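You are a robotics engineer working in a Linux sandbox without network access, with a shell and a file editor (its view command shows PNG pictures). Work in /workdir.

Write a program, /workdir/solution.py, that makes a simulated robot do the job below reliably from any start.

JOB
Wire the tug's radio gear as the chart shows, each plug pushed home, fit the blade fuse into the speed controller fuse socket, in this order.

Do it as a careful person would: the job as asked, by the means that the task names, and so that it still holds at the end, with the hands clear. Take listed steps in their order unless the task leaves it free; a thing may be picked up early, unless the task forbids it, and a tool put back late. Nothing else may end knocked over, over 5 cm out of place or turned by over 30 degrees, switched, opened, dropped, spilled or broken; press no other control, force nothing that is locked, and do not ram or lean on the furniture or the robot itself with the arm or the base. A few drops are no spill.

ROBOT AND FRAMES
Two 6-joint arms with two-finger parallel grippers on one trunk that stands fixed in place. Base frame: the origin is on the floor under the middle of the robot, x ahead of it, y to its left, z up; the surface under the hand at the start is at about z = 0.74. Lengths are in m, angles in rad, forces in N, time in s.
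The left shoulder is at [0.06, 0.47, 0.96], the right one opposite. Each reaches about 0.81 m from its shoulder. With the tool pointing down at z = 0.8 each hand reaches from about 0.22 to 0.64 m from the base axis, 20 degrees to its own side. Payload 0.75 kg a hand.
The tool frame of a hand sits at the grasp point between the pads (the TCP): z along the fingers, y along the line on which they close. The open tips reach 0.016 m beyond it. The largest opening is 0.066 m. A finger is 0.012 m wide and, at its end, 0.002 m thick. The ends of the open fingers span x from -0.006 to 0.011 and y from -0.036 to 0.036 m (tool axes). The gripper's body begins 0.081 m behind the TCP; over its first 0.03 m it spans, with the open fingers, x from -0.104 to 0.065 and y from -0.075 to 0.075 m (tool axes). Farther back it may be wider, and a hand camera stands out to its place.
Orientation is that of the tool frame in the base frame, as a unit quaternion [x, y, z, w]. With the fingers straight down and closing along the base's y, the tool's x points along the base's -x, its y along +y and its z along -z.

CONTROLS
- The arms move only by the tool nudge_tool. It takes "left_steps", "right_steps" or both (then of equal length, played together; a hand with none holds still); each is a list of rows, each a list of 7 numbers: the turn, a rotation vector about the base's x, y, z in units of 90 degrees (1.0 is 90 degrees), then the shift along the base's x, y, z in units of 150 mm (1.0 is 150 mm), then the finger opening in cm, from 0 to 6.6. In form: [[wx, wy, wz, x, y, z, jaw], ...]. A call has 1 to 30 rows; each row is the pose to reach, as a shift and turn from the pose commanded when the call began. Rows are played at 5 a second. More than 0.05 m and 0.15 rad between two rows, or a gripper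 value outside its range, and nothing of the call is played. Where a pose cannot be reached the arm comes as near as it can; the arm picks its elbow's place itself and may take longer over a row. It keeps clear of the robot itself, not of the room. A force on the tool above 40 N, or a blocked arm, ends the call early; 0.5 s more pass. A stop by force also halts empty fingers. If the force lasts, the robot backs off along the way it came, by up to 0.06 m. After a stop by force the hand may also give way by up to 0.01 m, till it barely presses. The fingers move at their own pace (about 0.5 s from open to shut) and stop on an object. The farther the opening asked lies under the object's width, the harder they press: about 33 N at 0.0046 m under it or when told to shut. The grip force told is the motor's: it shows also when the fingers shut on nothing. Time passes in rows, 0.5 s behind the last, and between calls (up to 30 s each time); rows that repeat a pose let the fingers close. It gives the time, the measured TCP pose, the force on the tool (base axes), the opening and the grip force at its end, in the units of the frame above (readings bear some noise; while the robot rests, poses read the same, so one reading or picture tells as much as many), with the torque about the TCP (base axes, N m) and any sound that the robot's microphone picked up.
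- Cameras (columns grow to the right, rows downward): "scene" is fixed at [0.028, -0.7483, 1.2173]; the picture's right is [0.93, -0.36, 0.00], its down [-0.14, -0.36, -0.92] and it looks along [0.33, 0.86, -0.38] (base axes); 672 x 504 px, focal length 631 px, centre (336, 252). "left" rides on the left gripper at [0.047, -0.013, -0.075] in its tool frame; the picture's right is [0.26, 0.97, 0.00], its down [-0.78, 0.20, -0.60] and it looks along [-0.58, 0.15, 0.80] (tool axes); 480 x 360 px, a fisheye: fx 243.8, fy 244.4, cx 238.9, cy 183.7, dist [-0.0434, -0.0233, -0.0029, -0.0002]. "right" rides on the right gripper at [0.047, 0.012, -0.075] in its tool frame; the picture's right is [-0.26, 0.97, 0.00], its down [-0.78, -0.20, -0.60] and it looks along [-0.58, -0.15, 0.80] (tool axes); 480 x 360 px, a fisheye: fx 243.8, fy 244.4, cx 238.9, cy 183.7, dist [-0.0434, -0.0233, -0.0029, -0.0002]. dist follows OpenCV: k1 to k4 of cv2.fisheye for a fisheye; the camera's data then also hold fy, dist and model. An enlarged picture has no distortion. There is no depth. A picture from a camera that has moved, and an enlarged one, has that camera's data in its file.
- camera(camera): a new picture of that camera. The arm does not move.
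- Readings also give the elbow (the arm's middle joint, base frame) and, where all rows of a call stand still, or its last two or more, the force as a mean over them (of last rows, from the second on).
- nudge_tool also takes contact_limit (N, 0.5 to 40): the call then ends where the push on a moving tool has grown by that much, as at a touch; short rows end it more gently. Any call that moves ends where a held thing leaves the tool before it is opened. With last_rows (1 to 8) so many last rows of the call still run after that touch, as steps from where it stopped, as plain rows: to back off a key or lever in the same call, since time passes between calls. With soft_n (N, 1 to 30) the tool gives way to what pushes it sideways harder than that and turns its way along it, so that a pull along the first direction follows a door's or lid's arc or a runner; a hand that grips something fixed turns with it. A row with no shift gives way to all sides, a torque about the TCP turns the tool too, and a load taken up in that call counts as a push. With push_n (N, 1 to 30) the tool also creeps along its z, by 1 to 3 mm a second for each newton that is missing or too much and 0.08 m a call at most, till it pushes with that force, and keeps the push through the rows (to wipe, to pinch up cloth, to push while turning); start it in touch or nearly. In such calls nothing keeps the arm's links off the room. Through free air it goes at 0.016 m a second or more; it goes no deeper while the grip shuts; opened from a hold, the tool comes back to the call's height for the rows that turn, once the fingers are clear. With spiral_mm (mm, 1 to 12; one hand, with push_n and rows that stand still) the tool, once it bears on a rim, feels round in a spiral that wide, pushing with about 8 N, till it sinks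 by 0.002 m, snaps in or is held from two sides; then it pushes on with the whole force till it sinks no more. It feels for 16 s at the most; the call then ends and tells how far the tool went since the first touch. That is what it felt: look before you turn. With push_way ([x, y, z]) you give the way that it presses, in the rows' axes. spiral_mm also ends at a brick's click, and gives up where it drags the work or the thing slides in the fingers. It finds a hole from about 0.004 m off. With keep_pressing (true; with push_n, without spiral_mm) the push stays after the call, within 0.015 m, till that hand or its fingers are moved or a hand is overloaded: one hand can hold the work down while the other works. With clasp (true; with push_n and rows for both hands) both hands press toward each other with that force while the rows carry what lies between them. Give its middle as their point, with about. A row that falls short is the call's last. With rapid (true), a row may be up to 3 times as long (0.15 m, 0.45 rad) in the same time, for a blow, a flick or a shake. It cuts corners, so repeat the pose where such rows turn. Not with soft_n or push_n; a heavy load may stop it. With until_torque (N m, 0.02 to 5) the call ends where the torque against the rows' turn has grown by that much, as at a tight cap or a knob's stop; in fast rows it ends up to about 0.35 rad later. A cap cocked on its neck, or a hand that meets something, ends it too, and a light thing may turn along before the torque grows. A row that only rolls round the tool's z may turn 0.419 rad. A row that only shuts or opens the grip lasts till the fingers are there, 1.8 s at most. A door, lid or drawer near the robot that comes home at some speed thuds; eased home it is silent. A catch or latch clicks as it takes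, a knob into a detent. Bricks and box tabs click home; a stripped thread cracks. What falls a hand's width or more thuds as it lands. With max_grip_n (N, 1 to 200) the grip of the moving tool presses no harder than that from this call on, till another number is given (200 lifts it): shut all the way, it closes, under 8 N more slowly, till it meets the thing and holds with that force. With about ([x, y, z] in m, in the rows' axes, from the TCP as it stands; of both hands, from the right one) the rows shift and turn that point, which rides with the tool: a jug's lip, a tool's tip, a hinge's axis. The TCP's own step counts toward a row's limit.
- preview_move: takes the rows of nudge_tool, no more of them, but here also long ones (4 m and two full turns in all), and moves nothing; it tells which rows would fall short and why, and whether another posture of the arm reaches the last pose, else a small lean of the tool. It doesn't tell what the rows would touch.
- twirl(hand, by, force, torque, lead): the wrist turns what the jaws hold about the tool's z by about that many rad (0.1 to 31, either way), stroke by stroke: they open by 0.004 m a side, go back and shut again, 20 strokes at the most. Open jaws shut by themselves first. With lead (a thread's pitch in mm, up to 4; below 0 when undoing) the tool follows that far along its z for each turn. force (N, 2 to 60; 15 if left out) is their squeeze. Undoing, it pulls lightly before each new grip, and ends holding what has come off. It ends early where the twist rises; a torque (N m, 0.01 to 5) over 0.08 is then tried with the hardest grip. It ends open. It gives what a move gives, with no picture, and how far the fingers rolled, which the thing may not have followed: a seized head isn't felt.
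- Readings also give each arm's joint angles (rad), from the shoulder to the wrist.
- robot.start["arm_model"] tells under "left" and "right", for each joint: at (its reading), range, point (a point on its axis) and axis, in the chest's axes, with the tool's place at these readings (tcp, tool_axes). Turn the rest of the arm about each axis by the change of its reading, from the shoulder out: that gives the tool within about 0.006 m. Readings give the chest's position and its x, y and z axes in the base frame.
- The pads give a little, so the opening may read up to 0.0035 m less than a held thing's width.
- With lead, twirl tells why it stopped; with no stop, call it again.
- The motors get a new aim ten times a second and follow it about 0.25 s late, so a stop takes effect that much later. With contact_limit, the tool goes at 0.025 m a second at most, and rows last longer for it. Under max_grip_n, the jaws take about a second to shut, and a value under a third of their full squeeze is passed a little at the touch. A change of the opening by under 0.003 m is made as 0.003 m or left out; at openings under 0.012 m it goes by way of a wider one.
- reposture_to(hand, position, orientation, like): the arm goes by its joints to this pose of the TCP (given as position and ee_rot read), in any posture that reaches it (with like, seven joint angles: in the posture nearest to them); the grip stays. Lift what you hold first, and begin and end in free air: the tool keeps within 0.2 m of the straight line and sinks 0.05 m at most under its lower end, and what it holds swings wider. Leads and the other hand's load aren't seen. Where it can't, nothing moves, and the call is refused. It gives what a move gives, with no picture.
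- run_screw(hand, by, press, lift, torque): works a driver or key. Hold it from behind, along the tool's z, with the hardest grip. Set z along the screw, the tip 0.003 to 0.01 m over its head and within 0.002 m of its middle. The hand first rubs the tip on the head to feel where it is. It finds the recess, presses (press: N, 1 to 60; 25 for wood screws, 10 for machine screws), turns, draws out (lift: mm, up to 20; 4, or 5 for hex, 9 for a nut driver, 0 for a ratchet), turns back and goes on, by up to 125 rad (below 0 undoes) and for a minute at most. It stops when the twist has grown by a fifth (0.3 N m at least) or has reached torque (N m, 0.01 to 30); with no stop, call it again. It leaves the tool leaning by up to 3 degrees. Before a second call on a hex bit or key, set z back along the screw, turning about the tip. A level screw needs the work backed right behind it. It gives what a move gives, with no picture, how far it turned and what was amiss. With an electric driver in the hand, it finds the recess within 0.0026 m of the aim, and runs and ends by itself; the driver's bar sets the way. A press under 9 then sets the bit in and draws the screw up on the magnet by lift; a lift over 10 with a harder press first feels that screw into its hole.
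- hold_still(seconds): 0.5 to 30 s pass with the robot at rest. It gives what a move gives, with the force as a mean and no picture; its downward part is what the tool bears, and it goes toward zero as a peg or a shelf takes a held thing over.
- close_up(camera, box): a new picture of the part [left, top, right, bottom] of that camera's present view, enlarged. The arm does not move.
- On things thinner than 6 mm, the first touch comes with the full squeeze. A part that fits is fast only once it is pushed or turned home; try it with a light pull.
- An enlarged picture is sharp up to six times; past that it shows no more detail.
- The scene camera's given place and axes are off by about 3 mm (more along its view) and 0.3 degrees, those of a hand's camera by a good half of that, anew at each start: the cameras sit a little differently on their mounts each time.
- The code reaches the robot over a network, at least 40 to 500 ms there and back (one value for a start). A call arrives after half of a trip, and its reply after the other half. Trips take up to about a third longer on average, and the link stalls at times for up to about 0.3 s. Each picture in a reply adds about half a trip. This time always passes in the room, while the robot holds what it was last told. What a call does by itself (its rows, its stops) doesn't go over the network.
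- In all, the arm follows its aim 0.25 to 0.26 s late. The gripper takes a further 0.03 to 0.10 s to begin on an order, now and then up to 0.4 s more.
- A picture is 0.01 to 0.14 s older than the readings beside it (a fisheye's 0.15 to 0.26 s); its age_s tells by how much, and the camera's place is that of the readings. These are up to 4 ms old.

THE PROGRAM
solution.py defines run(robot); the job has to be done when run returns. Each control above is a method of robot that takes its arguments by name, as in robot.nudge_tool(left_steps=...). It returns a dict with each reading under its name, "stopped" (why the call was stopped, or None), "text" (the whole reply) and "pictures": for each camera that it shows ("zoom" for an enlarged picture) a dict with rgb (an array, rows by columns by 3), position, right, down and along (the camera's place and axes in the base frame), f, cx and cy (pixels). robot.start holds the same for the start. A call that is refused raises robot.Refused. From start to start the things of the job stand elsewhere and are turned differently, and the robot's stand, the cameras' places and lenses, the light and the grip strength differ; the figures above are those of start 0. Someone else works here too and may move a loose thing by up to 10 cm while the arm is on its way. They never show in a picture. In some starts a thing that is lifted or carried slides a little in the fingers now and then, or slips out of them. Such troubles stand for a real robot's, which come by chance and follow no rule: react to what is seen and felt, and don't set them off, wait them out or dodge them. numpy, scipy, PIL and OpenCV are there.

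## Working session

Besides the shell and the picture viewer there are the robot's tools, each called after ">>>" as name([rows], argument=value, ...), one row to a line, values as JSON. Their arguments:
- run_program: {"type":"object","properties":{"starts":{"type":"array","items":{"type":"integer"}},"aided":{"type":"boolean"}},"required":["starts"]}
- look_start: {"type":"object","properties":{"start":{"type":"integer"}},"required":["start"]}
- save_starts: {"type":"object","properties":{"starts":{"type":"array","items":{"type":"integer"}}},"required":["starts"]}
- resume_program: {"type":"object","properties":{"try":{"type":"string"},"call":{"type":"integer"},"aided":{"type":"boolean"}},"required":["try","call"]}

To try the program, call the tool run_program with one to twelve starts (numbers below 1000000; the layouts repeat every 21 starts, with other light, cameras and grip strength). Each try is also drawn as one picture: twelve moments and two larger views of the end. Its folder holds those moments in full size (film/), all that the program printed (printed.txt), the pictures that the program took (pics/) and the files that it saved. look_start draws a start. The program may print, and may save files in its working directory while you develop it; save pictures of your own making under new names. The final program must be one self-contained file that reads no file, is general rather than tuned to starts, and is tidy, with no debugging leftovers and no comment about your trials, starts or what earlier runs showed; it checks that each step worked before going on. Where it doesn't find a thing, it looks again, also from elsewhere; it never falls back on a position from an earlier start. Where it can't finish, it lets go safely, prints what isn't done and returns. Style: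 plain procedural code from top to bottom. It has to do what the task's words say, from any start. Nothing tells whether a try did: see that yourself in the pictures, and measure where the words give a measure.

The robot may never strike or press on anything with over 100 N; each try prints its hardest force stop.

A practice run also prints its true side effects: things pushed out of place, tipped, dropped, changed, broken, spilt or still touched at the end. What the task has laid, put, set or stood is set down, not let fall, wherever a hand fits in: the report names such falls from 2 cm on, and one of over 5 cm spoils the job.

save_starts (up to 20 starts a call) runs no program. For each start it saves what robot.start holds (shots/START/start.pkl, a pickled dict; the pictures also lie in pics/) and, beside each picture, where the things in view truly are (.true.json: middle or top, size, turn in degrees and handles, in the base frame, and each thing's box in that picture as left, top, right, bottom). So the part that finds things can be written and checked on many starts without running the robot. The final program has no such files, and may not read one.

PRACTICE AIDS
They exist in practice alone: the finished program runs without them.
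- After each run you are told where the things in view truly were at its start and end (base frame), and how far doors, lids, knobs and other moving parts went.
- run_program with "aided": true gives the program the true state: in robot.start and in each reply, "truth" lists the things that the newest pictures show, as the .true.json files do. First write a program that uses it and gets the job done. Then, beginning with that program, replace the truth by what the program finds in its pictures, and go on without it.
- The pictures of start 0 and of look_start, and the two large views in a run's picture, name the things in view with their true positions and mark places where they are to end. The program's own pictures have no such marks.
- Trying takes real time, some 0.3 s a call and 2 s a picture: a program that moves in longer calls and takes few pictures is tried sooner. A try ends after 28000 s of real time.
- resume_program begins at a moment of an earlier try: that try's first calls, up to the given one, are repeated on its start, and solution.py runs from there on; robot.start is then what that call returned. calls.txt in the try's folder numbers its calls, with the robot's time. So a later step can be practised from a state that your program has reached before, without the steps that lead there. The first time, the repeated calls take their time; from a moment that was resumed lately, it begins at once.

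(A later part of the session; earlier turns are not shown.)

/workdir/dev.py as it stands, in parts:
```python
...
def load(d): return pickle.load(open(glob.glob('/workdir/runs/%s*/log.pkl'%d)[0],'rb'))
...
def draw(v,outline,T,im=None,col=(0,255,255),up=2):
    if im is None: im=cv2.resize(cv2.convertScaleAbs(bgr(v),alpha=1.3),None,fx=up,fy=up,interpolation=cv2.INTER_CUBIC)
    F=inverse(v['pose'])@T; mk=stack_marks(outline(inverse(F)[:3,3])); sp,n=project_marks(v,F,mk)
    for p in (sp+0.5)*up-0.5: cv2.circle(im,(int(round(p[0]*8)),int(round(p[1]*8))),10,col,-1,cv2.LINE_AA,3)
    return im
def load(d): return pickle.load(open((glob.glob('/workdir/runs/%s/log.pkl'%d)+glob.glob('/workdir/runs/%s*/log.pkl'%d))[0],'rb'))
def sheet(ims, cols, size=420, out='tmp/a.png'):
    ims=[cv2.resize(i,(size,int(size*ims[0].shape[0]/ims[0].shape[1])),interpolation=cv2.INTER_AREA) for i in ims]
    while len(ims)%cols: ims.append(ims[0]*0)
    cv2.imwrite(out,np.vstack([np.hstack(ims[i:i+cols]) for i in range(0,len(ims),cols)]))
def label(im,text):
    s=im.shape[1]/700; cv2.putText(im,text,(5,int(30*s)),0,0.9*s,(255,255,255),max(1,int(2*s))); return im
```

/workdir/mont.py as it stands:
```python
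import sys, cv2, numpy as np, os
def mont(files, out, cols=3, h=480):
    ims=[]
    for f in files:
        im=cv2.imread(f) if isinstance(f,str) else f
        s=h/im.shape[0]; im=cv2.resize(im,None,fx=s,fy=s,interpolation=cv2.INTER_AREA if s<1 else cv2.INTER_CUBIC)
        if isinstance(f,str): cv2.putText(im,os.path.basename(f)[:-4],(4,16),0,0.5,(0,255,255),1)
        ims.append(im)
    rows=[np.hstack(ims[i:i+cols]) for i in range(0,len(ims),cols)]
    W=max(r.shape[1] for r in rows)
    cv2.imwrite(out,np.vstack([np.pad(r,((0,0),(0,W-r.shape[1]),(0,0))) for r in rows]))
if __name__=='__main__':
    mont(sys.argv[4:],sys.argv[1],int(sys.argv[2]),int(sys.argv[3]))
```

```bash
cd /workdir; cat src/c_arm.py src/d_sight.py
```

```text
# ---------------------------------------------------------------- the arms
# Each joint rests within a dead band of its aim. Rows lead the joints by half
# of that band, and a move ends with the aim back in the band's middle.

TOOL_ON_WRIST = np.array([[0, 0, 1], [0, 1, 0], [-1, 0, 0]], float)
DEAD_BAND = np.array([3.0, 19.5, 10.5, 2.5, 5.5, 3.5]) * 0.001
STIFFNESS = np.array([150, 150, 150, 200, 200, 100])
JOINTS = [0, 1, 3, 4, 5, 6]
OPEN = 0.066


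def make_arm(robot, hand):
    start = robot.start
    model = start["arm_model"][hand]
    shoulder, elbow, wrist = np.array(model["point"])[[1, 3, 5]]
    arm = {"robot": robot, "hand": hand, "side": -1 if hand == "left" else 1,
           "shoulder": shoulder + start["chest position"], "limits": np.array(model["range"])[JOINTS],
           "lengths": np.linalg.norm([elbow - shoulder, wrist - elbow, model["tcp"] - wrist], axis=1),
           "bend": np.arctan2(np.hypot(*(elbow - shoulder)[:2]), (elbow - shoulder)[2]) - model["at"][1],
           "lead": np.zeros(6), "band": DEAD_BAND, "jaw": OPEN, "frame": np.eye(4), "twist": np.eye(4),
           "lens": start["pictures"][hand], "gains": np.ones(3, np.float32), "offset": np.zeros(3)}
    take_readings(arm, start)
    arm["mount"] = inverse(arm["tool"]) @ camera_pose(arm["lens"])
    return arm


def true_tool(arm, read=None):
    """The tool's pose in the board frame, for a pose as the motors read it."""
    return arm["frame"] @ (arm["tool"] if read is None else read) @ arm["twist"]


def read_tool(arm, tool):
    return inverse(arm["frame"]) @ tool @ inverse(arm["twist"])


def take_readings(arm, reply):
    hand = arm["hand"]
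    arm["tool"] = pose(Rotation.from_quat(reply[hand + "_ee_rot"]).as_matrix(), reply[hand + "_position"])
    arm["opening"] = reply[hand + "_opening"]
    read = np.array(reply[hand + "_joint angles"])[JOINTS]
    solved = joints_for(arm, arm["tool"], margin=-0.1)
    arm["joints"] = solved if solved is not None and abs(solved - read).max() < 0.01 else read


def tool_for(arm, joints):
    side, (upper, fore, hand) = arm["side"], arm["lengths"]
    base = turn(Z * side * joints[0])
    forearm = base @ turn(Y * (joints[1] + joints[2] - np.pi / 2))
    tool = forearm @ turn(X * side * joints[3]) @ turn(Y * joints[4]) @ turn(X * side * joints[5]) @ TOOL_ON_WRIST
    return pose(tool, arm["shoulder"] + base @ turn(Y * (joints[1] + arm["bend"])) @ Z * upper
                + forearm[:, 0] * fore + tool[:, 2] * hand)


def joints_for(arm, tool, margin=0.06):
    """The elbow-up joint angles for a tool pose, or None if it is out of reach."""
    side, (upper, fore, hand) = arm["side"], arm["lengths"]
    wrist = tool[:3, 3] - hand * tool[:3, 2] - arm["shoulder"]
    span = np.linalg.norm(wrist)
    if not 0.1 < span < upper + fore - 1e-4:
        return None
    bearing = np.arctan2(wrist[1], wrist[0])
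    slope = np.arccos(wrist[2] / span) - np.arccos((span ** 2 + upper ** 2 - fore ** 2) / (2 * span * upper))
    fold = np.arccos((span ** 2 - upper ** 2 - fore ** 2) / (2 * upper * fore))
    rest = (turn(Z * bearing) @ turn(Y * (slope + fold - np.pi / 2))).T @ tool[:3, :3] @ TOOL_ON_WRIST.T
    joints = np.array([side * bearing, slope - arm["bend"], fold + arm["bend"],
                       side * np.arctan2(rest[1, 0], -rest[2, 0]), np.arccos(np.clip(rest[0, 0], -1, 1)),
                       side * np.arctan2(rest[0, 1], rest[0, 2])])
    if (joints < arm["limits"][:, 0] + margin).any() or (joints > arm["limits"][:, 1] - margin).any():
        return None
    return joints


def line_to(arm, goal, step, first):
    """Joint angles along a straight line of the TCP to the goal, or None if a part is out of reach."""
    last = joints_for(arm, goal, margin=0.01)
    if last is None:
        return None
    here = tool_for(arm, first)
    count = int(np.ceil(max(np.linalg.norm(goal[:3, 3] - here[:3, 3]) / step, abs(last - first).max() / (4.5 * step), 1)))
    swing = turn_vector(goal @ inverse(here))
    small = np.linalg.norm(swing) < 0.5 and abs(last - first).max() < 1.5
    path = []
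    for share in np.arange(1, count + 1) / count:
        blend = first + share * (last - first)
        rotation = turn(share * swing) @ here[:3, :3] if small else tool_for(arm, blend)[:3, :3]
        joints = joints_for(arm, pose(rotation, here[:3, 3] + share * (goal[:3, 3] - here[:3, 3])), margin=0)
        path.append(joints if joints is not None and abs(joints - blend).max() < 1 else blend)
    return path


def play(arm, aims):
    """Send joint aims as rows of poses, in as many calls as they need."""
    origin = tool_for(arm, arm["joints"] + arm["lead"])
    poses, last = [], origin
    for aim in aims:
        goal = tool_for(arm, aim)
        change = np.r_[turn_vector(goal @ inverse(last)), goal[:3, 3] - last[:3, 3]]
        count = int(max(np.linalg.norm(change[:3]) / 0.145, np.linalg.norm(change[3:]) / 0.048)) + 1
        poses += [varied(last, change * (k + 1) / count) for k in range(count)]
        last = goal
    for part in np.array_split(np.array(poses), (len(poses) + 19) // 20):
        rows = [[*(turn_vector(p @ inverse(origin)) / (np.pi / 2)), *((p[:3, 3] - origin[:3, 3]) / 0.15),
                 100 * arm["jaw"]] for p in part]
        reply = arm["robot"].nudge_tool(**{arm["hand"] + "_steps": np.array(rows).tolist()})
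        origin = part[-1]
        if reply["stopped"]:
            break
    take_readings(arm, reply)
    arm["lead"] = np.zeros(6) if reply["stopped"] else aims[-1] - arm["joints"]
    return reply


def follow(arm, path, touching=False):
    """Move along a path of joint angles and come to rest at its end.

    In free air, the miss of a long move is taken for a change of the sag, that of a short one for the dead band's.
    """
    aims, way, last = [], np.zeros(6), arm["joints"]
    short = abs(path[-1] - last).max() < 0.09
    for joints in path:
        way = np.where(abs(joints - last) > 0.0006, np.sign(joints - last), way)
        aims += [step + way * arm["band"] for step in ([joints] if aims else [last, joints])]
        last = joints
    reply = play(arm, aims + [aims[-1]] * 3 + [last])
    note("     land", short, np.round(-arm["lead"] * 1000, 1), np.round((arm["tool"] - tool_for(arm, last))[:3, 3] * 1000, 1), np.round(arm["band"] * 1000, 1))
    if short and not touching:
        arm["band"] = np.clip(arm["band"] + 0.4 * way * arm["lead"], 0.3 * DEAD_BAND, 1.5 * DEAD_BAND)
        arm["lead"] = arm["lead"] * (1 - 0.4 * abs(way))
    elif not touching:
        arm["lead"] = np.zeros(6)
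    return not reply["stopped"]


def move_through(arm, goals, step=0.03, touching=False):
    """Move the tool in straight lines through poses of the board frame; False if it was stopped."""
    path = [arm["joints"]]
    for goal in goals:
        line = line_to(arm, read_tool(arm, goal), step, path[-1])
        if line is None:
            raise RuntimeError("a pose is out of the " + arm["hand"] + " arm's reach")
        path += line
    return follow(arm, path[1:], touching)


def settle_at(arm, goal, within=0.7 * MM, step=0.015):
    for _ in range(5):
        if np.linalg.norm(goal[:3, 3] - true_tool(arm)[:3, 3]) < within:
            break
        if not move_through(arm, [goal], step):
            return False
    return True


def set_jaw(arm, opening):
    arm["jaw"] = opening
    play(arm, [arm["joints"] + arm["lead"]] * 3)


def hand_axes(heading, pitch=0.0, roll=0.0):
    """Tool axes with the hand camera looking along a heading, the fingers pitched toward it."""
    return turn(Z * heading) @ turn(X * roll) @ turn(-Y * pitch) @ np.diag([-1.0, 1.0, -1.0])


# ---------------------------------------------------------------- looking

TABLE = 0.74
TABLE_GRID = np.stack(np.meshgrid(np.arange(-0.36, 0.12, MM), np.arange(-0.46, 0.46, MM), [0], indexing="ij"), -1)[:, :, 0]


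def photograph(arm, target, size):
    """An enlarged picture from a hand's camera, reaching about size around a point of the board frame."""
    aim = place(inverse(true_tool(arm) @ arm["mount"]), target)
    half = np.clip(arm["lens"]["f"] * np.arctan(size / np.linalg.norm(aim)), 28, 170)
    height, width = arm["lens"]["rgb"].shape[:2]
    middle = np.clip(pixels(arm["lens"], aim), half, [width - half, height - half])
    box = [int(edge) for edge in (*(middle - half), *(middle + half))]
    view = dict(arm["robot"].close_up(camera=arm["hand"], box=box)["pictures"]["zoom"])
    creep = view["position"] - place(arm["tool"], arm["mount"][:3, 3])
    read = shifted(arm["tool"], creep)
    view["mount"] = pose(position=-arm["offset"]) @ inverse(read) @ camera_pose(view)
    view["pose"], view["opening"] = true_tool(arm, read) @ view["mount"], arm["opening"]
    view["image"] = cv2.GaussianBlur(view["rgb"] * arm["gains"], (0, 0), 0.8)
    view["open"] = np.ones(view["rgb"].shape[:2], np.float32)
    return view


def calibrate_hand(arm):
    """Balance the camera's colours on the grey table, and find where the fingertips are before it."""
    view = photograph(arm, place(true_tool(arm), FINGERTIP), 0.055)
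    colours = view["rgb"].reshape(-1, 3).astype(np.float32)
    top, bottom = colours.max(1), colours.min(1)
    grey = colours[(top > 90) & (top < 250) & (bottom > 0.7 * top)]
    balance = np.median(grey / grey.mean(1, keepdims=True), 0)
    arm["gains"] = 1 / balance
    tool = view["pose"] @ inverse(view["mount"])
    fingers, seen = fit_outline(view, lambda eye: finger_outline(view["opening"]), tool,
                                [1e-4] * 3 + [0.004] * 3, {k: (0.006, 9) for k in (3, 4, 5)})
    if seen > 0.6:
        arm["offset"] = arm["offset"] + place(inverse(tool), fingers[:3, 3])
    return seen > 0.6


def sight_board(view, doubt, prior=None):
    """The camera's pose in the board frame as the marks on the gear tell it, or None."""
    prior = view["pose"] if prior is None else prior
    rough = search_board(view, prior, doubt)
    if rough is None:
        return None
    camera, marks = refine_board(view, prior, doubt, rough)
    return camera if marks >= 5 else None


def calibrate_arm(arm, view, camera):
    """Make the arm's readings agree with the camera pose found for its picture."""
    believed, tool = view["pose"] @ inverse(view["mount"]), camera @ inverse(view["mount"])
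    arm["twist"] = arm["twist"] @ pose(believed[:3, :3].T @ tool[:3, :3])
    arm["frame"] = shifted(arm["frame"], tool[:3, 3] - believed[:3, 3])
    view["pose"] = camera


def find_gear(arm):
    """Find the red speed controller, and from it the board frame. Until then the arm works in the base frame."""
    grid = np.stack(np.meshgrid(np.arange(0.3, 0.75, 0.004), np.arange(-0.5, 0.5, 0.004), [TABLE + 0.055]), -1)[:, :, 0]
    view = photograph(arm, place(true_tool(arm), [-0.07, 0, 0.3]), 0.25)
    spots = pixels(view, place(inverse(view["pose"]), grid))
    red = (sample(feature(view, "red"), spots) > 0.5) & in_picture(view, spots)
    red = cv2.morphologyEx(cv2.morphologyEx(red.astype(np.uint8), cv2.MORPH_CLOSE, disc(3)), cv2.MORPH_OPEN, disc(7))
    count, labels = cv2.connectedComponents(red)
    for blob in sorted((labels == k for k in range(1, count)), key=np.sum, reverse=True):
        origin = grid[blob].mean(0) - [0.012, 0.0675, 0.055]
        camera = sight_board(view, (3 * DEG, 0.012), shifted(view["pose"], -origin))
        if camera is not None:
            calibrate_arm(arm, view, camera)
            return True
    return False


def disc(size):
    return cv2.getStructuringElement(cv2.MORPH_ELLIPSE, (size, size))


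def obstacles(seated):
    return np.array([*BLOCKS, *(seated_block(kind, socket) for socket, kind in seated.items() if kind in LEADS)])


def mask_view(view, seated):
    """Note where in a picture the table is not hidden by the fingers, the gear or the plugs in it."""
    fingers = place(inverse(view["mount"]), finger_corners(view["opening"], [-0.001, 0.07]))
    blocks = [place(inverse(view["pose"]), box_corners(block + [[-0.002], [0.002]])) for block in obstacles(seated)]
    hidden = np.zeros(view["rgb"].shape[:2], np.uint8)
    for corners in [*fingers, *blocks]:
        if corners[:, 2].max() > 0.02:
            spots = pixels(view, np.maximum(corners, [-1, -1, 0.01]))
            cv2.fillConvexPoly(hidden, cv2.convexHull(spots.astype(np.int32)), 1)
    view["open"] = 1 - cv2.dilate(hidden, disc(7)).astype(np.float32)
    return view


def look_up(view, image, points):
    """What an image of a view shows at points of the board frame, and 0 where they are hidden."""
    spots = pixels(view, place(inverse(view["pose"]), points))
    flat = spots.reshape(-1, spots.shape[-2], 2)
    return sample(image * view["open"], flat).reshape(spots.shape[:-1]) * in_picture(view, spots)


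def blackness(view):
    if "black" not in view:
        top = view["image"].max(2)
        table = np.percentile(top[view["open"] > 0.5], 60)
        view["black"] = ramp(top / np.float32(table), 0.5, 0.36).astype(np.float32)
    return view["black"]


def blobs(view, colour, height, width):
    """The points of the patches of a colour that are at least a width across, on a level above the table."""
    maps = {name: look_up(view, feature(view, name), TABLE_GRID + height * Z) > 0.5 for name in {colour, *LEADS}}
    own = maps.pop(colour).astype(np.uint8)
    own |= cv2.morphologyEx(own, cv2.MORPH_CLOSE, disc(11)) & cv2.dilate(np.any(list(maps.values()), 0).astype(np.uint8), disc(3))
    own = cv2.morphologyEx(cv2.morphologyEx(own, cv2.MORPH_CLOSE, disc(3)), cv2.MORPH_OPEN, disc(int(width / MM) | 1))
    count, labels = cv2.connectedComponents(own)
    return [TABLE_GRID[labels == k] + height * Z for k in range(1, count)]


def lying(points):
    """A level frame in the middle of the points, with x along their length."""
    along = np.linalg.eigh(np.cov(points[:, :2].T))[1][:, 1]
    return pose(turn(Z * np.arctan2(along[1], along[0])), points.mean(0))


def find_plugs(view, colour):
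    """The plugs of a colour that lie on the table: (pose, share of the outline seen)."""
    def cable_side(plug):
        sleeve = place(plug, np.outer(np.linspace(-0.017, -0.022, 6), X))
        cable = place(plug, [[[x, y, 0] for y in np.linspace(-0.005, 0.005, 11)] for x in np.linspace(-0.026, -0.033, 8)])
        return look_up(view, blackness(view), sleeve).mean() + look_up(view, feature(view, colour), cable).max(1).mean()

    found = []
    for points in blobs(view, colour, LEADS[colour]["radius"], 0.008):
        if 150 < len(points) < 1000:
            plug = max((lying(points) @ pose(turn(Z * way)) for way in (0, np.pi)), key=cable_side)
            plug, seen = fit_outline(view, lambda eye: plug_outline(colour, eye), plug,
                                     [1e-4, 0.06, 0.3, 0.01, 0.01, 0.003], {2: (0.3, 7), 3: (0.004, 5), 4: (0.002, 3)})
            if seen > 0.45 and cable_side(plug) > 0.5:
                found.append((plug, seen))
    return found


def blade_contrast(view, fuse):
    """How much the places of the fuse's blades stand out, in shades of grey, from what is around them."""
    across = np.array([-0.0135, -0.0105, -0.0055, -0.0025, 0.0025, 0.0055, 0.0105, 0.0135])
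    sides = [[[x, y, 0] for x in FUSE[0] + np.linspace(0.004, 0.011, 8)] for y in across]
    ends = [[[FUSE[0] + BLADES + dx, side * y, 0] for y in np.linspace(0.005, 0.011, 8)]
            for side in (-1, 1) for dx in (-0.0015, 0.0015)]
    points = place(fuse, sides + ends)
    grey = np.log(look_up(view, view["image"].mean(2), points) + 10)
    plain = np.prod([1 - look_up(view, feature(view, name), points) for name in HUES], 0) * (grey > 3)
    return (np.minimum(abs(grey[::2] - grey[1::2]), 0.2) * plain[::2] * plain[1::2]).mean()


def find_fuses(view):
    found = []
    for points in blobs(view, "orange", FUSE[2], 0.01):
        if 350 < len(points) < 1100:
            middle, _, angle = cv2.minAreaRect((points[:, :2] / MM).astype(np.float32))
            fits = [fit_outline(view, fuse_outline, pose(turn(Z * (angle * DEG + way)), [*np.multiply(middle, MM), FUSE[2]]),
                                [0.06, 0.06, 0.3, 0.01, 0.01, 0.003], {2: (0.2, 5)}) for way in (0, np.pi / 2)]
            fuse, seen = max(fits, key=lambda fit: fit[1])
            if seen > 0.5:
                found.append((max((fuse, fuse @ pose(turn(Z * np.pi))), key=lambda way: blade_contrast(view, way)), seen))
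    return found


def find_parts(view, kind):
    return find_fuses(view) if kind == "orange" else find_plugs(view, kind)


def colour_maps(view, kinds):
    return {kind: (look_up(view, feature(view, kind), TABLE_GRID + 0.003 * Z) > 0.5).astype(np.uint8) for kind in kinds}


def meeting_places(view, kinds):
    """Where things of different colours touch or cross."""
    near = sum(cv2.dilate(cv2.morphologyEx(own, cv2.MORPH_OPEN, disc(2)), disc(9)) for own in colour_maps(view, kinds).values())
    count, labels = cv2.connectedComponents(cv2.dilate((near > 1).astype(np.uint8), disc(15)))
    return [TABLE_GRID[labels == k].mean(0) for k in range(1, count)]


def covered_leads(view, kinds):
    """The leads that are cut in two, in a close view, by something lying across them."""
    maps = colour_maps(view, kinds)
    sleeves = (look_up(view, blackness(view), TABLE_GRID + 0.003 * Z) > 0.5).astype(np.uint8)
    covered = set()
    for colour in set(kinds) & set(LEADS):
        others = cv2.dilate(sum(maps[kind] for kind in kinds if kind != colour), disc(7)) > 0
        own = cv2.morphologyEx(maps[colour], cv2.MORPH_OPEN, disc(2))
        labels = cv2.connectedComponents(own | cv2.dilate(cv2.morphologyEx(sleeves, cv2.MORPH_OPEN, disc(4)), disc(4)))[1]
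        if len(set(labels[others & (own > 0)])) > 1:
            covered.add(colour)
    return covered


def free_room(views):
    """For each point of the table's grid, how far it is from anything that is not seen to be bare table."""
    bare = np.zeros(TABLE_GRID.shape[:2], bool)
    for view in views:
        shade = np.log(view["image"].mean(2) + 10)
        edges = np.hypot(*np.gradient(shade)) > 0.035
        busy = edges | (blackness(view) > 0.5) | (np.max([feature(view, kind) for kind in HUES], 0) > 0.5)
        bare |= look_up(view, 1 - busy.astype(np.float32), TABLE_GRID) > 0.5
    return cv2.distanceTransform(cv2.morphologyEx(bare.astype(np.uint8), cv2.MORPH_CLOSE, disc(2)), cv2.DIST_L2, 3) * MM


def take_stock(views, kinds):
    """The loose parts in the views, each with the view that shows it best."""
    parts = []
    found = [{"kind": kind, "pose": part, "seen": seen, "view": view}
             for view in views for kind in kinds for part, seen in find_parts(view, kind)]
    for part in sorted(found, key=lambda part: np.linalg.norm((part["pose"] - part["view"]["pose"])[:3, 3]) - 0.3 * part["seen"]):
        twins = [other for other in parts if other["kind"] == part["kind"]]
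        if all(np.linalg.norm((part["pose"] - other["pose"])[:2, 3]) > 0.02 for other in twins):
            parts.append(part)
    return parts
```

```bash
cd /workdir; cat src/e_plan.py; cat dev.py rp.py last py sub.py; ls runs | tail -20
```

```text
# ---------------------------------------------------------------- planning
# A grip is the pose of the tool in the frame of the part that it holds. Pitches
# of the tool are in degrees, each with the cost of choosing it.

GRIPPER_BODY = np.array([[x, y, -0.081] for x in np.linspace(-0.104, 0.065, 20) for y in np.linspace(-0.075, 0.075, 18)])
PLUG_PITCHES = {4: 0.5, 12: 0.0, 20: 0.1, 28: 0.6}
FUSE_PITCHES = {37: 0.2, 42: 0.0}
RELAY_PITCHES = {-22: 0.8, -10: 0.3, 2: 0.0, 14: 0.0, 26: 0.4}
HOVER = 0.055


def make_grip(kind, pitch, inset):
    """The grip with the fingertips level with the part's underside, an inset ahead of its rear end."""
    half, axes = half_sizes(kind), hand_axes(0, pitch * DEG)
    return pose(axes, [inset - half[0], 0, 0.0096 * max(-np.sin(pitch * DEG), 0) - half[2]] - axes @ FINGERTIP)


def hovering(tool, height):
    """A pose on the way down to a grip."""
    return shifted(tool, height * unit(Z - tool[:3, 2]))


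def clearance(tool, opening, blocks):
    """How far the fingers and the gripper's body stay from the gear, and the body from the table."""
    fingers = finger_corners(opening, np.arange(0, 0.075, 0.008)).reshape(-1, 2, 2, 3)
    fingers = np.linspace(fingers[:, 0], fingers[:, 1], 4).reshape(-1, 3)
    points = place(tool, np.r_[fingers, GRIPPER_BODY])[:, None]
    return min(np.maximum(blocks[:, 0] - points, points - blocks[:, 1]).max(2).min(), points[len(fingers):, 0, 2].min() - 0.015)


def strain(arm, tool, easy=0.555):
    """A cost for reaching a pose, which grows as the wrist gets farther than easy from the shoulder."""
    tool = read_tool(arm, tool)
    span = np.linalg.norm(tool[:3, 3] - arm["lengths"][2] * tool[:3, 2] - arm["shoulder"])
    joints = joints_for(arm, tool, 0.1) if span < 0.592 else None
    if joints is None or joints[4] < 0.2:
        return np.inf
    return 0.3 * (max(span - easy, 0) / 0.02) ** 2 + max(0.5 - joints[4], 0) * 2


def clutter(part, inset, opening):
    """How much lies where the open fingers come down beside a part."""
    view, half = part["view"], half_sizes(part["kind"])
    if "coloured" not in view:
        view["coloured"] = np.max([feature(view, kind) for kind in HUES], 0)
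    along, across = inset - half[0] + np.linspace(-0.003, 0.012, 11), np.arange(half[1] + 0.001, opening / 2 + 0.01, MM)
    points = np.stack(np.meshgrid(along, np.r_[-across, across], [0.003 - half[2]]), -1)[:, :, 0]
    eye = place(inverse(part["pose"]), view["pose"][:3, 3])
    over = meet_plane(eye, points - eye, 0.7 * half[2] * Z, Z)
    shows = (abs(over[..., 1]) > half[1] + 0.001) & (over[..., 1] * points[..., 1] > 0)
    under_tips = abs(points[..., 1]) < opening / 2 + 0.0045
    points = place(part["pose"], points)
    loose = look_up(view, view["coloured"], points) * np.where(under_tips, 1, 0.15)
    solid = look_up(view, blackness(view), points) * np.where(under_tips, 2, 1)
    return ((loose + solid) * shows).sum() / 30


def ways_to_take(arm, part, pitches, blocks):
    """The ways an arm can take a part. The hand leans about the part's axis only where it must."""
    kind, width = part["kind"], 2 * half_sizes(part["kind"])[1]
    insets, steepest = ((0.007, 0.003, 0.010), 10 * DEG) if kind == "orange" else ((0.002, 0.006, 0.011), 20 * DEG)
    crowding = {(inset, width + gap): 30 * abs(inset - insets[0]) + 1.2e-5 / gap ** 2
                + (0 if "socket" in part else clutter(part, inset, width + gap))
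                for inset in insets for gap in (0.005, 0.008, 0.012)}
    ways = []
    for lean in (0, steepest / 2, -steepest / 2, steepest, -steepest):
        for (pitch, dislike), inset in itertools.product(pitches.items(), insets):
            grip = shifted(make_grip(kind, pitch, inset), (width / 2 + 0.004) * np.sin(abs(lean)) * Z)
            taking = pose(turn(X * lean)) @ grip
            tool = part["pose"] @ taking
            cost = dislike + 4 * abs(lean) + max(strain(arm, tool), strain(arm, hovering(tool, HOVER)))
            fitting = [(crowded, opening) for (at, opening), crowded in crowding.items()
                       if at == inset and cost < np.inf and clearance(tool, opening, blocks) > 0.002]
            if fitting:
                ways.append({"cost": cost + min(fitting)[0], "arm": arm, "part": part, "grip": grip, "taking": taking,
                             "opening": min(fitting)[1], "pitch": pitch})
        if ways and lean <= 0:
            break
    return ways


def home_pose(socket, roll=0.0):
    """Where a part sits when it is pushed home."""
    if socket == "fuse":
        return pose(turn(Z * np.pi) @ turn(Y * np.pi / 2), FUSE_SOCKET + FUSE[0] * Z)
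    return pose(turn(X * roll), [-HALF_BODY, SOCKETS[socket], SOCKET_Z])


def best_roll(arm, kind, socket, grip, blocks):
    """The cost of pushing a part home with a grip, and the roll about its axis that makes it least."""
    choices = [(np.inf, 0.0)]
    for roll in [0] if kind == "orange" else arm["side"] * DEG * np.array([0, 8, 16, 23, 30]):
        tool = home_pose(socket, roll) @ grip
        cost = strain(arm, tool, 0.53) + 0.6 * (roll / (30 * DEG)) ** 2
        if cost < min(choices)[0] and clearance(tool, 2 * half_sizes(kind)[1] + 0.005, blocks) > 0.001:
            choices.append((cost, roll))
    return min(choices)


def open_sockets(kind, seated):
    return [socket for socket in CHART[kind] if socket not in seated]


def direct_moves(arm, part, seated):
    """The ways to take a part straight to one of its sockets."""
    kind, blocks = part["kind"], obstacles(seated)
    sockets = [part["socket"]] if "socket" in part else open_sockets(kind, seated)
    moves = []
    for way in ways_to_take(arm, part, FUSE_PITCHES if kind == "orange" else PLUG_PITCHES, blocks):
        for socket in sockets:
            crossing = len(sockets) == 2 and (part["pose"][1, 0] > 0) != (socket == sockets[0])
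            cost = way["cost"] + best_roll(arm, kind, socket, way["grip"], blocks)[0] + 0.8 * crossing
            if cost < np.inf:
                moves.append({**way, "cost": cost, "socket": socket})
    return moves


def landings(arms, part, seated, room):
    """Poses on the table from which a part is easier to fit, with their costs.

    Until the wiring is done the fuse belongs beside the board, where no lead sweeps it along.
    """
    kind, blocks = part["kind"], obstacles(seated)
    grip = make_grip(kind, *((37, 0.007) if kind == "orange" else (12, 0.002)))
    pushing = [min(best_roll(arm, kind, socket, grip, blocks)[0] for socket in open_sockets(kind, seated)) for arm in arms]
    anchors = [place(home_pose(socket), -0.024 * X) for socket in CHART[kind] if socket in seated]
    parking = kind == "orange" and len(seated) < 8
    found = []
    for spot, free in zip(TABLE_GRID[::25, ::25].reshape(-1, 3), room[::25, ::25].ravel()):
        if parking:
            fit = 0 < spot[0] < 0.05 and 0.33 < abs(spot[1]) < 0.37
        else:
            fit = -0.27 < spot[0] < (-0.18 if kind == "orange" else -0.08) and abs(spot[1]) < 0.3
        if not fit or free < 0.015 or any(np.linalg.norm(spot - end) > 0.75 * LEADS[kind]["length"] for end in anchors):
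            continue
        for heading in np.arange(8) * np.pi / 4:
            landing = pose(turn(Z * heading), spot + half_sizes(kind)[2] * Z)
            onward = [push + strain(arm, landing @ grip) for arm, push in zip(arms, pushing) if push < np.inf]
            cost = min(onward, default=np.inf) if not parking else min(*onward, 4, 4)
            if cost < np.inf and (not parking or clearance(landing @ grip, 0.041, blocks) > 0.008):
                swing = np.arccos(np.clip(landing[:2, 0] @ part["pose"][:2, 0], -1, 1))
                distance = np.linalg.norm(spot - part["pose"][:3, 3])
                found.append((cost + 150 * max(0.04 - free, 0) + 3 * distance + 0.2 * swing, landing))
    return sorted(found, key=lambda choice: choice[0])


def best_landing(arm, choices, grip, blocks):
    """The cost and the pose of the best of the landings that an arm reaches with a grip."""
    best = np.inf, None
    for cost, landing in choices:
        if cost >= best[0]:
            break
        tool = landing @ grip
        cost += strain(arm, tool) + strain(arm, shifted(tool, 0.09 * Z))
        if cost < best[0] and clearance(tool, 0.041, blocks) > 0.008:
            best = cost, landing
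    return best


def relay_moves(arm, part, seated, choices):
    """The ways to move a part to a better place on the table."""
    blocks, moves = obstacles(seated), {}
    for way in sorted(ways_to_take(arm, part, RELAY_PITCHES, blocks), key=lambda way: way["cost"]):
        if way["pitch"] not in moves:
            cost, landing = best_landing(arm, choices, way["grip"], blocks)
            moves[way["pitch"]] = {**way, "cost": way["cost"] + cost, "landing": landing}
    return [move for move in moves.values() if move["cost"] < np.inf]
import glob,pickle,time,sys
for f in sorted(glob.glob('/workdir/src/*.py')): exec(open(f).read())
from mont import mont
np.set_printoptions(precision=4,suppress=True,linewidth=200)
def tool_pose(e,h): return pose(Rotation.from_quat(e[h+'_ee_rot']).as_matrix(),e[h+'_position'])
def jac(a,q):
    T=tool_for(a,q); J=np.zeros((6,6))
    for i in range(6):
        U=tool_for(a,q+1e-5*np.eye(6)[i]); J[:,i]=np.r_[U[:3,3]-T[:3,3],turn_vector(U@inverse(T))]/1e-5
    return J
def load(d): return pickle.load(open(glob.glob('/workdir/runs/%s*/log.pkl'%d)[0],'rb'))
def views(L):
    out=[]
    for e in L[1:]:
        for k,v in e.get('pictures',{}).items():
            out.append(dict(v,hand=e['kw'].get('camera'),n=e['n'],kind=k,truth=e.get('truth')))
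    return out
def bgr(v): return np.ascontiguousarray(v['rgb'][:,:,::-1])
def reading(L,n):
    while 'left_position' not in L[n]: n-=1
    return L[n]
def prep(v,pose_=np.eye(4),gains=np.ones(3)):
    v['image']=cv2.GaussianBlur(v['rgb'].astype(np.float32)*np.float32(gains),(0,0),0.8); v['pose']=pose_; return v
def draw(v,outline,T,im=None,col=(0,255,255),up=2):
    if im is None: im=cv2.resize(cv2.convertScaleAbs(bgr(v),alpha=1.3),None,fx=up,fy=up,interpolation=cv2.INTER_CUBIC)
    F=inverse(v['pose'])@T; mk=stack_marks(outline(inverse(F)[:3,3])); sp,n=project_marks(v,F,mk)
    for p in (sp+0.5)*up-0.5: cv2.circle(im,(int(round(p[0]*8)),int(round(p[1]*8))),10,col,-1,cv2.LINE_AA,3)
    return im
def load(d): return pickle.load(open((glob.glob('/workdir/runs/%s/log.pkl'%d)+glob.glob('/workdir/runs/%s*/log.pkl'%d))[0],'rb'))
def sheet(ims, cols, size=420, out='tmp/a.png'):
    ims=[cv2.resize(i,(size,int(size*ims[0].shape[0]/ims[0].shape[1])),interpolation=cv2.INTER_AREA) for i in ims]
    while len(ims)%cols: ims.append(ims[0]*0)
    cv2.imwrite(out,np.vstack([np.hstack(ims[i:i+cols]) for i in range(0,len(ims),cols)]))
def label(im,text):
    s=im.shape[1]/700; cv2.putText(im,text,(5,int(30*s)),0,0.9*s,(255,255,255),max(1,int(2*s))); return im
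"""Offline replay of a logged run with the run's own solution.py; hooks collect the fits."""
import pickle, numpy as np, glob
def replay(run, upto=None, patch=None):
    src = open('/workdir/runs/%s/solution.py' % run).read()
    G = {'__name__': 'sol'}
    exec(src, G)
    L = pickle.load(open('/workdir/runs/%s/log.pkl' % run, 'rb'))
    G['REPLAY'] = (run, len(L) if upto is None else upto)
    fits = []
    old = G['fit_outline']
    def hook(view, outline, prior, doubt, search=None):
        res = old(view, outline, prior, doubt, search)
        import sys
        f = sys._getframe(1)
        fits.append(dict(n=len(G['LOG']) - 1, view={k: v for k, v in view.items()}, prior=prior, doubt=doubt, search=search, pose=res[0], seen=res[1],
                         who=f.f_code.co_name, args={k: v for k, v in f.f_locals.items() if k in ('kind', 'colour', 'socket', 'grip')}, truth=G['LOG'][-1].get('truth')))
        return res
    G['fit_outline'] = hook
    class R:
        start = L[0]; Refused = Exception
        def __getattr__(s, n): raise SystemExit
    if patch: patch(G)
    try: G['main'](G['Rec'](R()))
    except (SystemExit, SystemError): pass
    return fits, G
if __name__ == '__main__':
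    import sys
    for run in sys.argv[1:]:
        fits, G = replay(run)
        keep = [f for f in fits if f['who'] in ('measure_grip', 'sight_socket')]
        pickle.dump(keep, open('/workdir/tmp/fits_%s.pkl' % run, 'wb'))
        print(run, len(fits), len(keep))
#!/bin/bash
cd /workdir; for d in $(ls -d runs/* | tail -${1:-1}); do echo $d; cat $d/notes.txt; done
#!/bin/bash
cd /workdir; PYTHONPATH=/workdir:$PYTHONPATH exec python3 "$@"
def sub(path, old, new, count=1):
    path = '/workdir/src/' + path
    s = open(path).read(); assert old in s, (path, old[:60]); open(path, 'w').write(s.replace(old, new, count))
def between(path, first, last, new):
    """Replace from the start of first up to (not including) last."""
    path = '/workdir/src/' + path
    s = open(path).read(); a = s.index(first); b = s.index(last, a + 1) if last else len(s)
    open(path, 'w').write(s[:a] + new + s[b:])
017_start7
017_start8
018_start1
018_start11
018_start13
018_start20
018_start4
018_start8
019_start1
019_start12
019_start8
020_start0
020_start13
020_start20
021_start0
022_start0
022_start2
023_start0
023_start5
023_start8
```

```bash
cd /workdir; grep -v land runs/023_start8/notes.txt | cut -c1-160 | tail -120
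```

```text
[7] calib left True
[7]     [ 0.4  1.  -3.9] [-0.5159  0.1042 -0.74  ]
[13] calib right True
[13]     [ 0.8  0.6 -5.7] [-0.5156  0.0982 -0.7408]
[18] fuses [([-246.0, 248.0, 5.0], np.float64(0.93), 0.2)]
[18] SURVEY set() [('orange', [-246.0, 248.0], 156)]
[18] MOVE left orange [-0.2459  0.2479] [0.015 0.34 ] 7.0
[22] again [-1.  -0.8 -1.2] [-1.4 -0.2 -0.9] 0.0037 0.9146
[22] grip 5.0 pitch 2 inset 7.0 open 0.041 lean 0.0
[24] again [ 2.4  1.  -0.6] [1.  1.2 0.4] 0.0029 0.9146
[28] down [-1.3 -0.8  0.1]
[29] shut 0.0279
[40] fuses [([21.0, 339.0, 4.0], np.float64(0.84), 0.2)]
[40] SURVEY set() [('orange', [21.0, 339.0], -178)]
[40] MOVE left orange [0.0209 0.3393] [-0.185  0.24 ] 3.1
[44] again [-0. -0.  0.] [-0.  0.  0.] 0.0036 0.0
[50] fuses [([-37.0, 296.0, 5.0], np.float64(0.84), 0.198)]
[50] SURVEY set() [('orange', [-37.0, 296.0], -178)]
[50] MOVE left orange [-0.0372  0.2961] [-0.185  0.24 ] 3.0
[54] again [-1.  -3.3 -1.7] [-0.8937  0.2951  0.3776] 0.0032 0.5976
[60] fuses [([-37.0, 296.0, 5.0], np.float64(0.84), 0.199)]
[60] SURVEY set() [('orange', [-37.0, 296.0], -178)]
[60] MOVE left orange [-0.0374  0.296 ] [-0.185  0.24 ] 3.0
[64] again [-1.  -3.5 -2. ] [-0.9991  0.2482  0.2386] 0.0029 0.6951
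[64] grip 0.8794 pitch 2 inset 7.0 open 0.041 lean 0.0
[66] again [ 1.5  0.7 -0.1] [-0.5817  0.8795  0.1468] 0.0028 0.878
[69] down [-0.1 -2.  -0.7]
[70] shut 0.0278
[82] fuses [([-181.0, 238.0, 4.0], np.float64(0.84), 0.2)]
[82] SURVEY set() [('orange', [-181.0, 238.0], 91)]
[82] MOVE right orange [-0.1807  0.2376] fuse 0.0833
[85] calib right True
[85]     [-1.4  0.5 -5.9] [-0.5101  0.096  -0.74  ]
[88] again [2.5 0.8 4. ] [ 0.1 -0.4  1.1] 0.0084 0.9634
[88] grip 0.1385 pitch 42 inset 7.0 open 0.041 lean 0.0
[90] again [-1.9  0.3  0.9] [-0.1  1.4 -0.3] 0.0093 1.0
[91] down [-1.3 -0.4  0.1]
[92] shut 0.0278
[99]   held [ 0.0881 -0.0964 -0.0808] [-0.9 -0.  -1.4] 0.8902
[100]   socket [ 0.9849 -0.0506  0.1465] 0.8824
[100]     truth-est [-1.1 -0.7 -1.4] at [ 40.  35. 109.] tilt 1 est 0.2
[105]   held [-0.0574  0.257  -0.0204] [ 0.1066  0.2434 -0.1607] 0.939
[106]   socket [-0.514   0.0767 -0.2395] 0.6176
[106]     truth-est [-0.9 -1.2 -1.2] at [40. 33. 92.] tilt 1 est 0.3
[111] ENTER orange fuse roll -127.3 pitch 42.2
[113]   push 0 0.0 [-13.3  -1.3   0. ] [-10. -14.   3.]
[114]   push 1.2 0.0 [-12.5  -1.3  -0.7] [-6. -8.  4.]
[115]   push 1.2 0.0 [-12.5  -0.5  -0.9] [12. 15. -3.]
[116]   push 2.5 0.0 [-12.4  -0.2  -0.7] [12. 14.  4.]
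[117]   push 3.8 0.0 [-12.4  -0.2  -0.6] [-6. -9.  8.]
[118]   push 5.0 0.0 [-12.3  -0.2  -0.6] [ 0. -0.  8.]
[119]   push 6.2 0.0 [-12.3  -0.3  -0.7] [-4. -6.  7.]
[120] RESULT orange fuse False
[121]     truth-est [-1.3 -1.1 -0.5] at [40. 34. 87.] tilt 1 est 0.6
[125]   held [ 0.0723 -0.2157 -0.05  ] [0.0773 0.0115 0.0369] 0.8293
[126]   socket [ 0.3914 -0.1969 -0.1161] 0.8676
[126]     truth-est [-0.9 -0.4 -1.7] at [ 39.  36. 107.] tilt 1 est 0.4
[132]   held [-0.0032  0.1638 -0.053 ] [0.0208 0.0081 0.0176] 0.9268
[133]   socket [-0.6536  0.4695 -0.0871] 0.5294
[133]     truth-est [-1.9 -0.2 -0.9] at [38. 33. 93.] tilt 1 est 0.2
[138] ENTER orange fuse roll -127.3 pitch 42.1
[140]   push 0 0.0 [-12.9  -0.6  -0.4] [-2. -3.  4.]
[141]   push 1.2 0.0 [-12.8  -0.6  -0.3] [1. 1. 5.]
[142]   push 2.5 0.0 [-12.6   0.2  -0.7] [-0.  1.  6.]
[143]   push 3.8 0.0 [-12.4  -0.1  -0.8] [12. 13.  6.]
[144]   push 5.0 0.0 [-12.2  -0.1  -0.8] [ 4.  5. 11.]
[145]   push 6.2 0.0 [-12.2  -0.1  -0.8] [ 4.  6. 12.]
[146] RESULT orange fuse False
[147]     truth-est [-1.8 -0.8 -0.8] at [39. 34. 86.] tilt 0 est 0.9
[149]   held [-0.1101 -0.1378 -0.0276] [-0.0571 -0.2765  0.035 ] 0.8659
[150]   socket [ 0.7216 -0.1842 -0.125 ] 0.8382
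[150]     truth-est [-0.8 -0.7 -1.4] at [ 39.  35. 105.] tilt 1 est 0.4
[156]   held [ 0.1323 -0.2208  0.012 ] [-0.4254  0.1964 -0.1933] 0.9512
[157]   socket [-0.3403 -0.0026 -0.0409] 0.7059
[157]     truth-est [-1.7 -0.6 -2.1] at [39. 33. 93.] tilt 1 est 0.2
[161] ENTER orange fuse roll -127.3 pitch 41.8
[163]   push 0 0.0 [-13.2  -0.3  -0.8] [ 5.  7. -7.]
[164]   push 1.2 0.0 [-13.2  -0.4  -0.4] [12. 12. -1.]
[165]   push 2.5 0.0 [-13.   -0.2  -0.4] [-7. -9.  6.]
[166]   push 3.8 0.0 [-13.1  -0.2  -0.6] [ 8. 10.  3.]
[167]   push 5.0 0.0 [-13.1  -0.2  -0.6] [3. 5. 5.]
[168]   push 6.2 0.0 [-12.8  -0.5  -0.6] [1. 2. 9.]
[169] RESULT orange fuse False
[170]     truth-est [-1.7 -1.3 -1.3] at [40. 35. 88.] tilt 0 est 0.7
[174]    <174> None ["right hand out of reach, approached as far as the arm can: row 9 (row 9: the arm would meet the robot's body; short by 0.015 m and 0.0 rad
[175]    <175> None ["right hand out of reach, approached as far as the arm can: row 1 (row 1: the arm would meet the robot's body; short by 0.019 m and 0.035 r
[181] inspect fuse 3.0 0.0
real 255 s
```

```bash
cd /workdir; for s in 0 5; do grep -v land runs/023_start$s/notes.txt | cut -c1-160 | sed -n '/calib/,$p' | tail -32; done; cat shots/8/*scene.true.json 2>/dev/null | head -0; ls shots/8 shots/8/pics; python3 -c "
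import pickle
L=pickle.load(open('runs/023_start8/log.pkl','rb'))
for n in (121,147,170):
  print([t for t in L[n]['truth'] if 'fuse' in t['name']])
L=pickle.load(open('runs/023_start0/log.pkl','rb'))
print([t for t in L[-1]['truth'] if 'fuse' in t['name']])
"
```

```text
[44] again [ 9.6 -7.6 -1.3] [-3.5  0.6  1.2] 0.0014 0.8537
[44] grip 0.8097 pitch 37 inset 7.0 open 0.041 lean 0.0
[46] again [-0.5158  0.8665 -0.3197] [-0.2701  0.2257 -0.2262] 0.001 1.0
[49] down [ 0.4 -0.1 -1.4]
[50] shut 0.0278
[55]   held [-0.4119 -0.7237  0.0868] [ 1.3 -0.  -1. ] 0.9634
[56]   socket [-1.5 -0.5 -1.4] 0.9118
[56]     truth-est [1.4 0.7 0.4] at [ 43.  38. 109.] tilt 2 est 0.9
[62]   held [ 0.0955 -0.105  -0.1383] [ 0.3277 -0.0328  0.12  ] 0.9756
[63]   socket [ 0.205  -0.4048 -0.0269] 0.8529
[63]     truth-est [ 1.3 -0.5  0.6] at [42. 35. 95.] tilt 1 est 0.3
[66] ENTER orange fuse roll -127.3 pitch 36.2
[68]   push 0 0.0 [-11.   -0.2   0.4] [-3.  7.  3.]
[69]   push 1.2 0.0 [-9.7 -0.2  0.5] [-6.  6.  5.]
[70]   push 1.2 0.0 [-9.3  0.1  0.5] [-4.  2.  6.]
[71]   push 2.5 0.0 [-8.4  0.4  0.2] [-1. -0.  8.]
[72]   push 2.5 0.0 [-8.3  0.3  0.3] [-6.  9. 10.]
[73]   push 3.8 0.0 [-5.8  0.2  0.3] [ 2. -5. 10.]
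[74]   push 3.2 0.0 [-5.8  0.1  0.5] [-4.  9.  9.]
[75]   push 4.5 0.0 [-5.6  0.2  0.4] [ 0. -2. 10.]
[76]   push 5.8 0.0 [-5.3  0.1  0.4] [ 8. -9. 11.]
[77]   push 7.0 0.0 [-5.1 -0.3  0.2] [ 4. -5. 13.]
[78]   push 8.2 0.0 [-4.9 -0.5  0.3] [  8. -14.  13.]
[79]   push 9.5 0.0 [-4.7 -0.4  0.4] [ 2. -1. 15.]
[80]   push 10.8 0.0 [-4.6 -0.4  0.5] [  9. -11.  17.]
[81]   push 12.0 0.0 [-4.4 -0.4  0.6] [ 6. -6. 18.]
[82]    <82> None ['heard: snap']
[82]   push 13.2 0.0 [-0.3 -0.7  1.1] [ 10. -12.  17.]
[83] RESULT orange fuse True
[84]     truth-est [ 1.3 -0.4 -0.4] at [40. 35. 74.] tilt 1 est 1.0
[91] inspect fuse 1.1 0.35
real 133 s
[38] SURVEY set() [('orange', [20.0, 345.0], -89)]
[38] MOVE left orange [0.0198 0.3448] fuse 0.2471
[41] calib left True
[41]     [-0.2 -2.  -4.4] [-0.5209 -0.0436 -0.745 ]
[44] again [ -0.2 -16.1  -8.4] [-2.7  0.6 -1.6] -0.0045 0.7683
[44] grip 0.0833 pitch 42 inset 7.0 open 0.041 lean 0.0
[46] again [ 2.3  2.  -0.6] [ 0.0192 -0.7768 -0.3212] -0.0052 1.0
[49] down [ 0.2 -0.  -2.1]
[50] shut 0.0279
[55]   held [-0.1878  0.0285  0.1302] [-0.6  0.2 -1. ] 0.9634
[56]   socket [-2.4  0.  -1.4] 0.8971
[56]     truth-est [1.3 0.1 0.3] at [ 44.  34. 111.] tilt 0 est 0.2
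[60]   held [-0.0876  0.158  -0.0336] [-0.0175  0.0752  0.1252] 0.9268
[61]   socket [-0.1958 -0.668  -0.1857] 0.8676
[61]     truth-est [ 0.4  0.1 -0.5] at [40. 36. 93.] tilt 0 est 0.5
[66] ENTER orange fuse roll -127.3 pitch 42.2
[68]   push 0 0.0 [-11.5  -1.    0.3] [ 3. -2. -4.]
[69]   push 0 0.0 [-12.1  -0.6  -0.1] [-1. -2.  7.]
[70]   push 1.2 0.0 [-11.9  -0.4  -0.1] [-11.  11.   8.]
[71]   push 2.5 0.0 [-11.9  -0.5  -0.1] [-7.  6. 10.]
[72]   push 3.8 0.0 [-11.9  -0.4  -0.1] [-2. -0. 12.]
[73]   push 5.0 0.0 [-11.8  -0.4   0.2] [-6.  4. 12.]
[74]   push 6.2 0.0 [-7.2 -0.2  0.8] [-2.  3.  9.]
[75]   push 5.8 0.0 [-5.4 -0.1  0.7] [-5.  3. 13.]
[76]   push 5.2 0.0 [-5.3 -0.1  0.7] [-5.  4. 13.]
[77]   push 6.5 0.0 [-5.   0.1  0.9] [-1. -2. 14.]
[78]    <78> None ['heard: snap']
[78]   push 7.8 0.0 [-0.7 -0.1  1. ] [ 0. -1. 11.]
[79] RESULT orange fuse True
[80]     truth-est [ 1.   0.9 -0.1] at [40. 36. 75.] tilt 0 est 0.3
[87] inspect fuse 0.3 0.9
real 120 s
shots/8:
pics
start.pkl

shots/8/pics:
000_left.json
000_left.png
000_left.true.json
000_right.json
000_right.png
000_right.true.json
000_scene.json
000_scene.png
000_scene.true.json
[{'name': 'blade fuse', 'centre': [0.555, -0.066, 0.827], 'size': [0.029, 0.009, 0.033], 'yaw': 90.0, 'tilt': 1, 'foot_top_z': [0.81, 0.843]}, {'name': 'speed controller fuse socket', 'centre': [0.555, -0.065, 0.802], 'size': [0.029, 0.029, 0.015], 'yaw': 90.0, 'tilt': 0, 'foot_top_z': [0.795, 0.81]}]
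[{'name': 'blade fuse', 'centre': [0.554, -0.066, 0.826], 'size': [0.029, 0.009, 0.033], 'yaw': 91.0, 'tilt': 0, 'foot_top_z': [0.809, 0.842]}, {'name': 'speed controller fuse socket', 'centre': [0.555, -0.065, 0.802], 'size': [0.029, 0.029, 0.015], 'yaw': 90.0, 'tilt': 0, 'foot_top_z': [0.795, 0.81]}]
[{'name': 'blade fuse', 'centre': [0.555, -0.065, 0.828], 'size': [0.029, 0.009, 0.033], 'yaw': 90.0, 'tilt': 0, 'foot_top_z': [0.811, 0.844]}, {'name': 'speed controller fuse socket', 'centre': [0.555, -0.065, 0.802], 'size': [0.029, 0.029, 0.015], 'yaw': 90.0, 'tilt': 0, 'foot_top_z': [0.795, 0.81]}]
[{'name': 'blade fuse', 'centre': [0.555, 0.035, 0.815], 'size': [0.029, 0.009, 0.033], 'yaw': 90.0, 'tilt': 0, 'foot_top_z': [0.798, 0.831]}]
```

```bash
cd /workdir; python3 rp.py 023_start8 023_start0 023_start5; cat > t18.py <<'E'
from dev import *
ims=[]
for run,sel in (('023_start8',range(0,8)),('023_start0',range(4)),('023_start5',range(4))):
    F=pickle.load(open('tmp/fits_%s.pkl'%run,'rb'))
    for i in sel:
        f=F[i]
        if f['who']!='sight_socket': continue
        im=draw(f['view'],label_outline,f['pose'])
        ims.append(label(im,'%s %d %.2f'%(run[4:],f['n'],f['seen'])))
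sheet(ims,4,480)
E
./py t18.py
```

```text
023_start8 45 12
023_start0 25 4
023_start5 33 4
```

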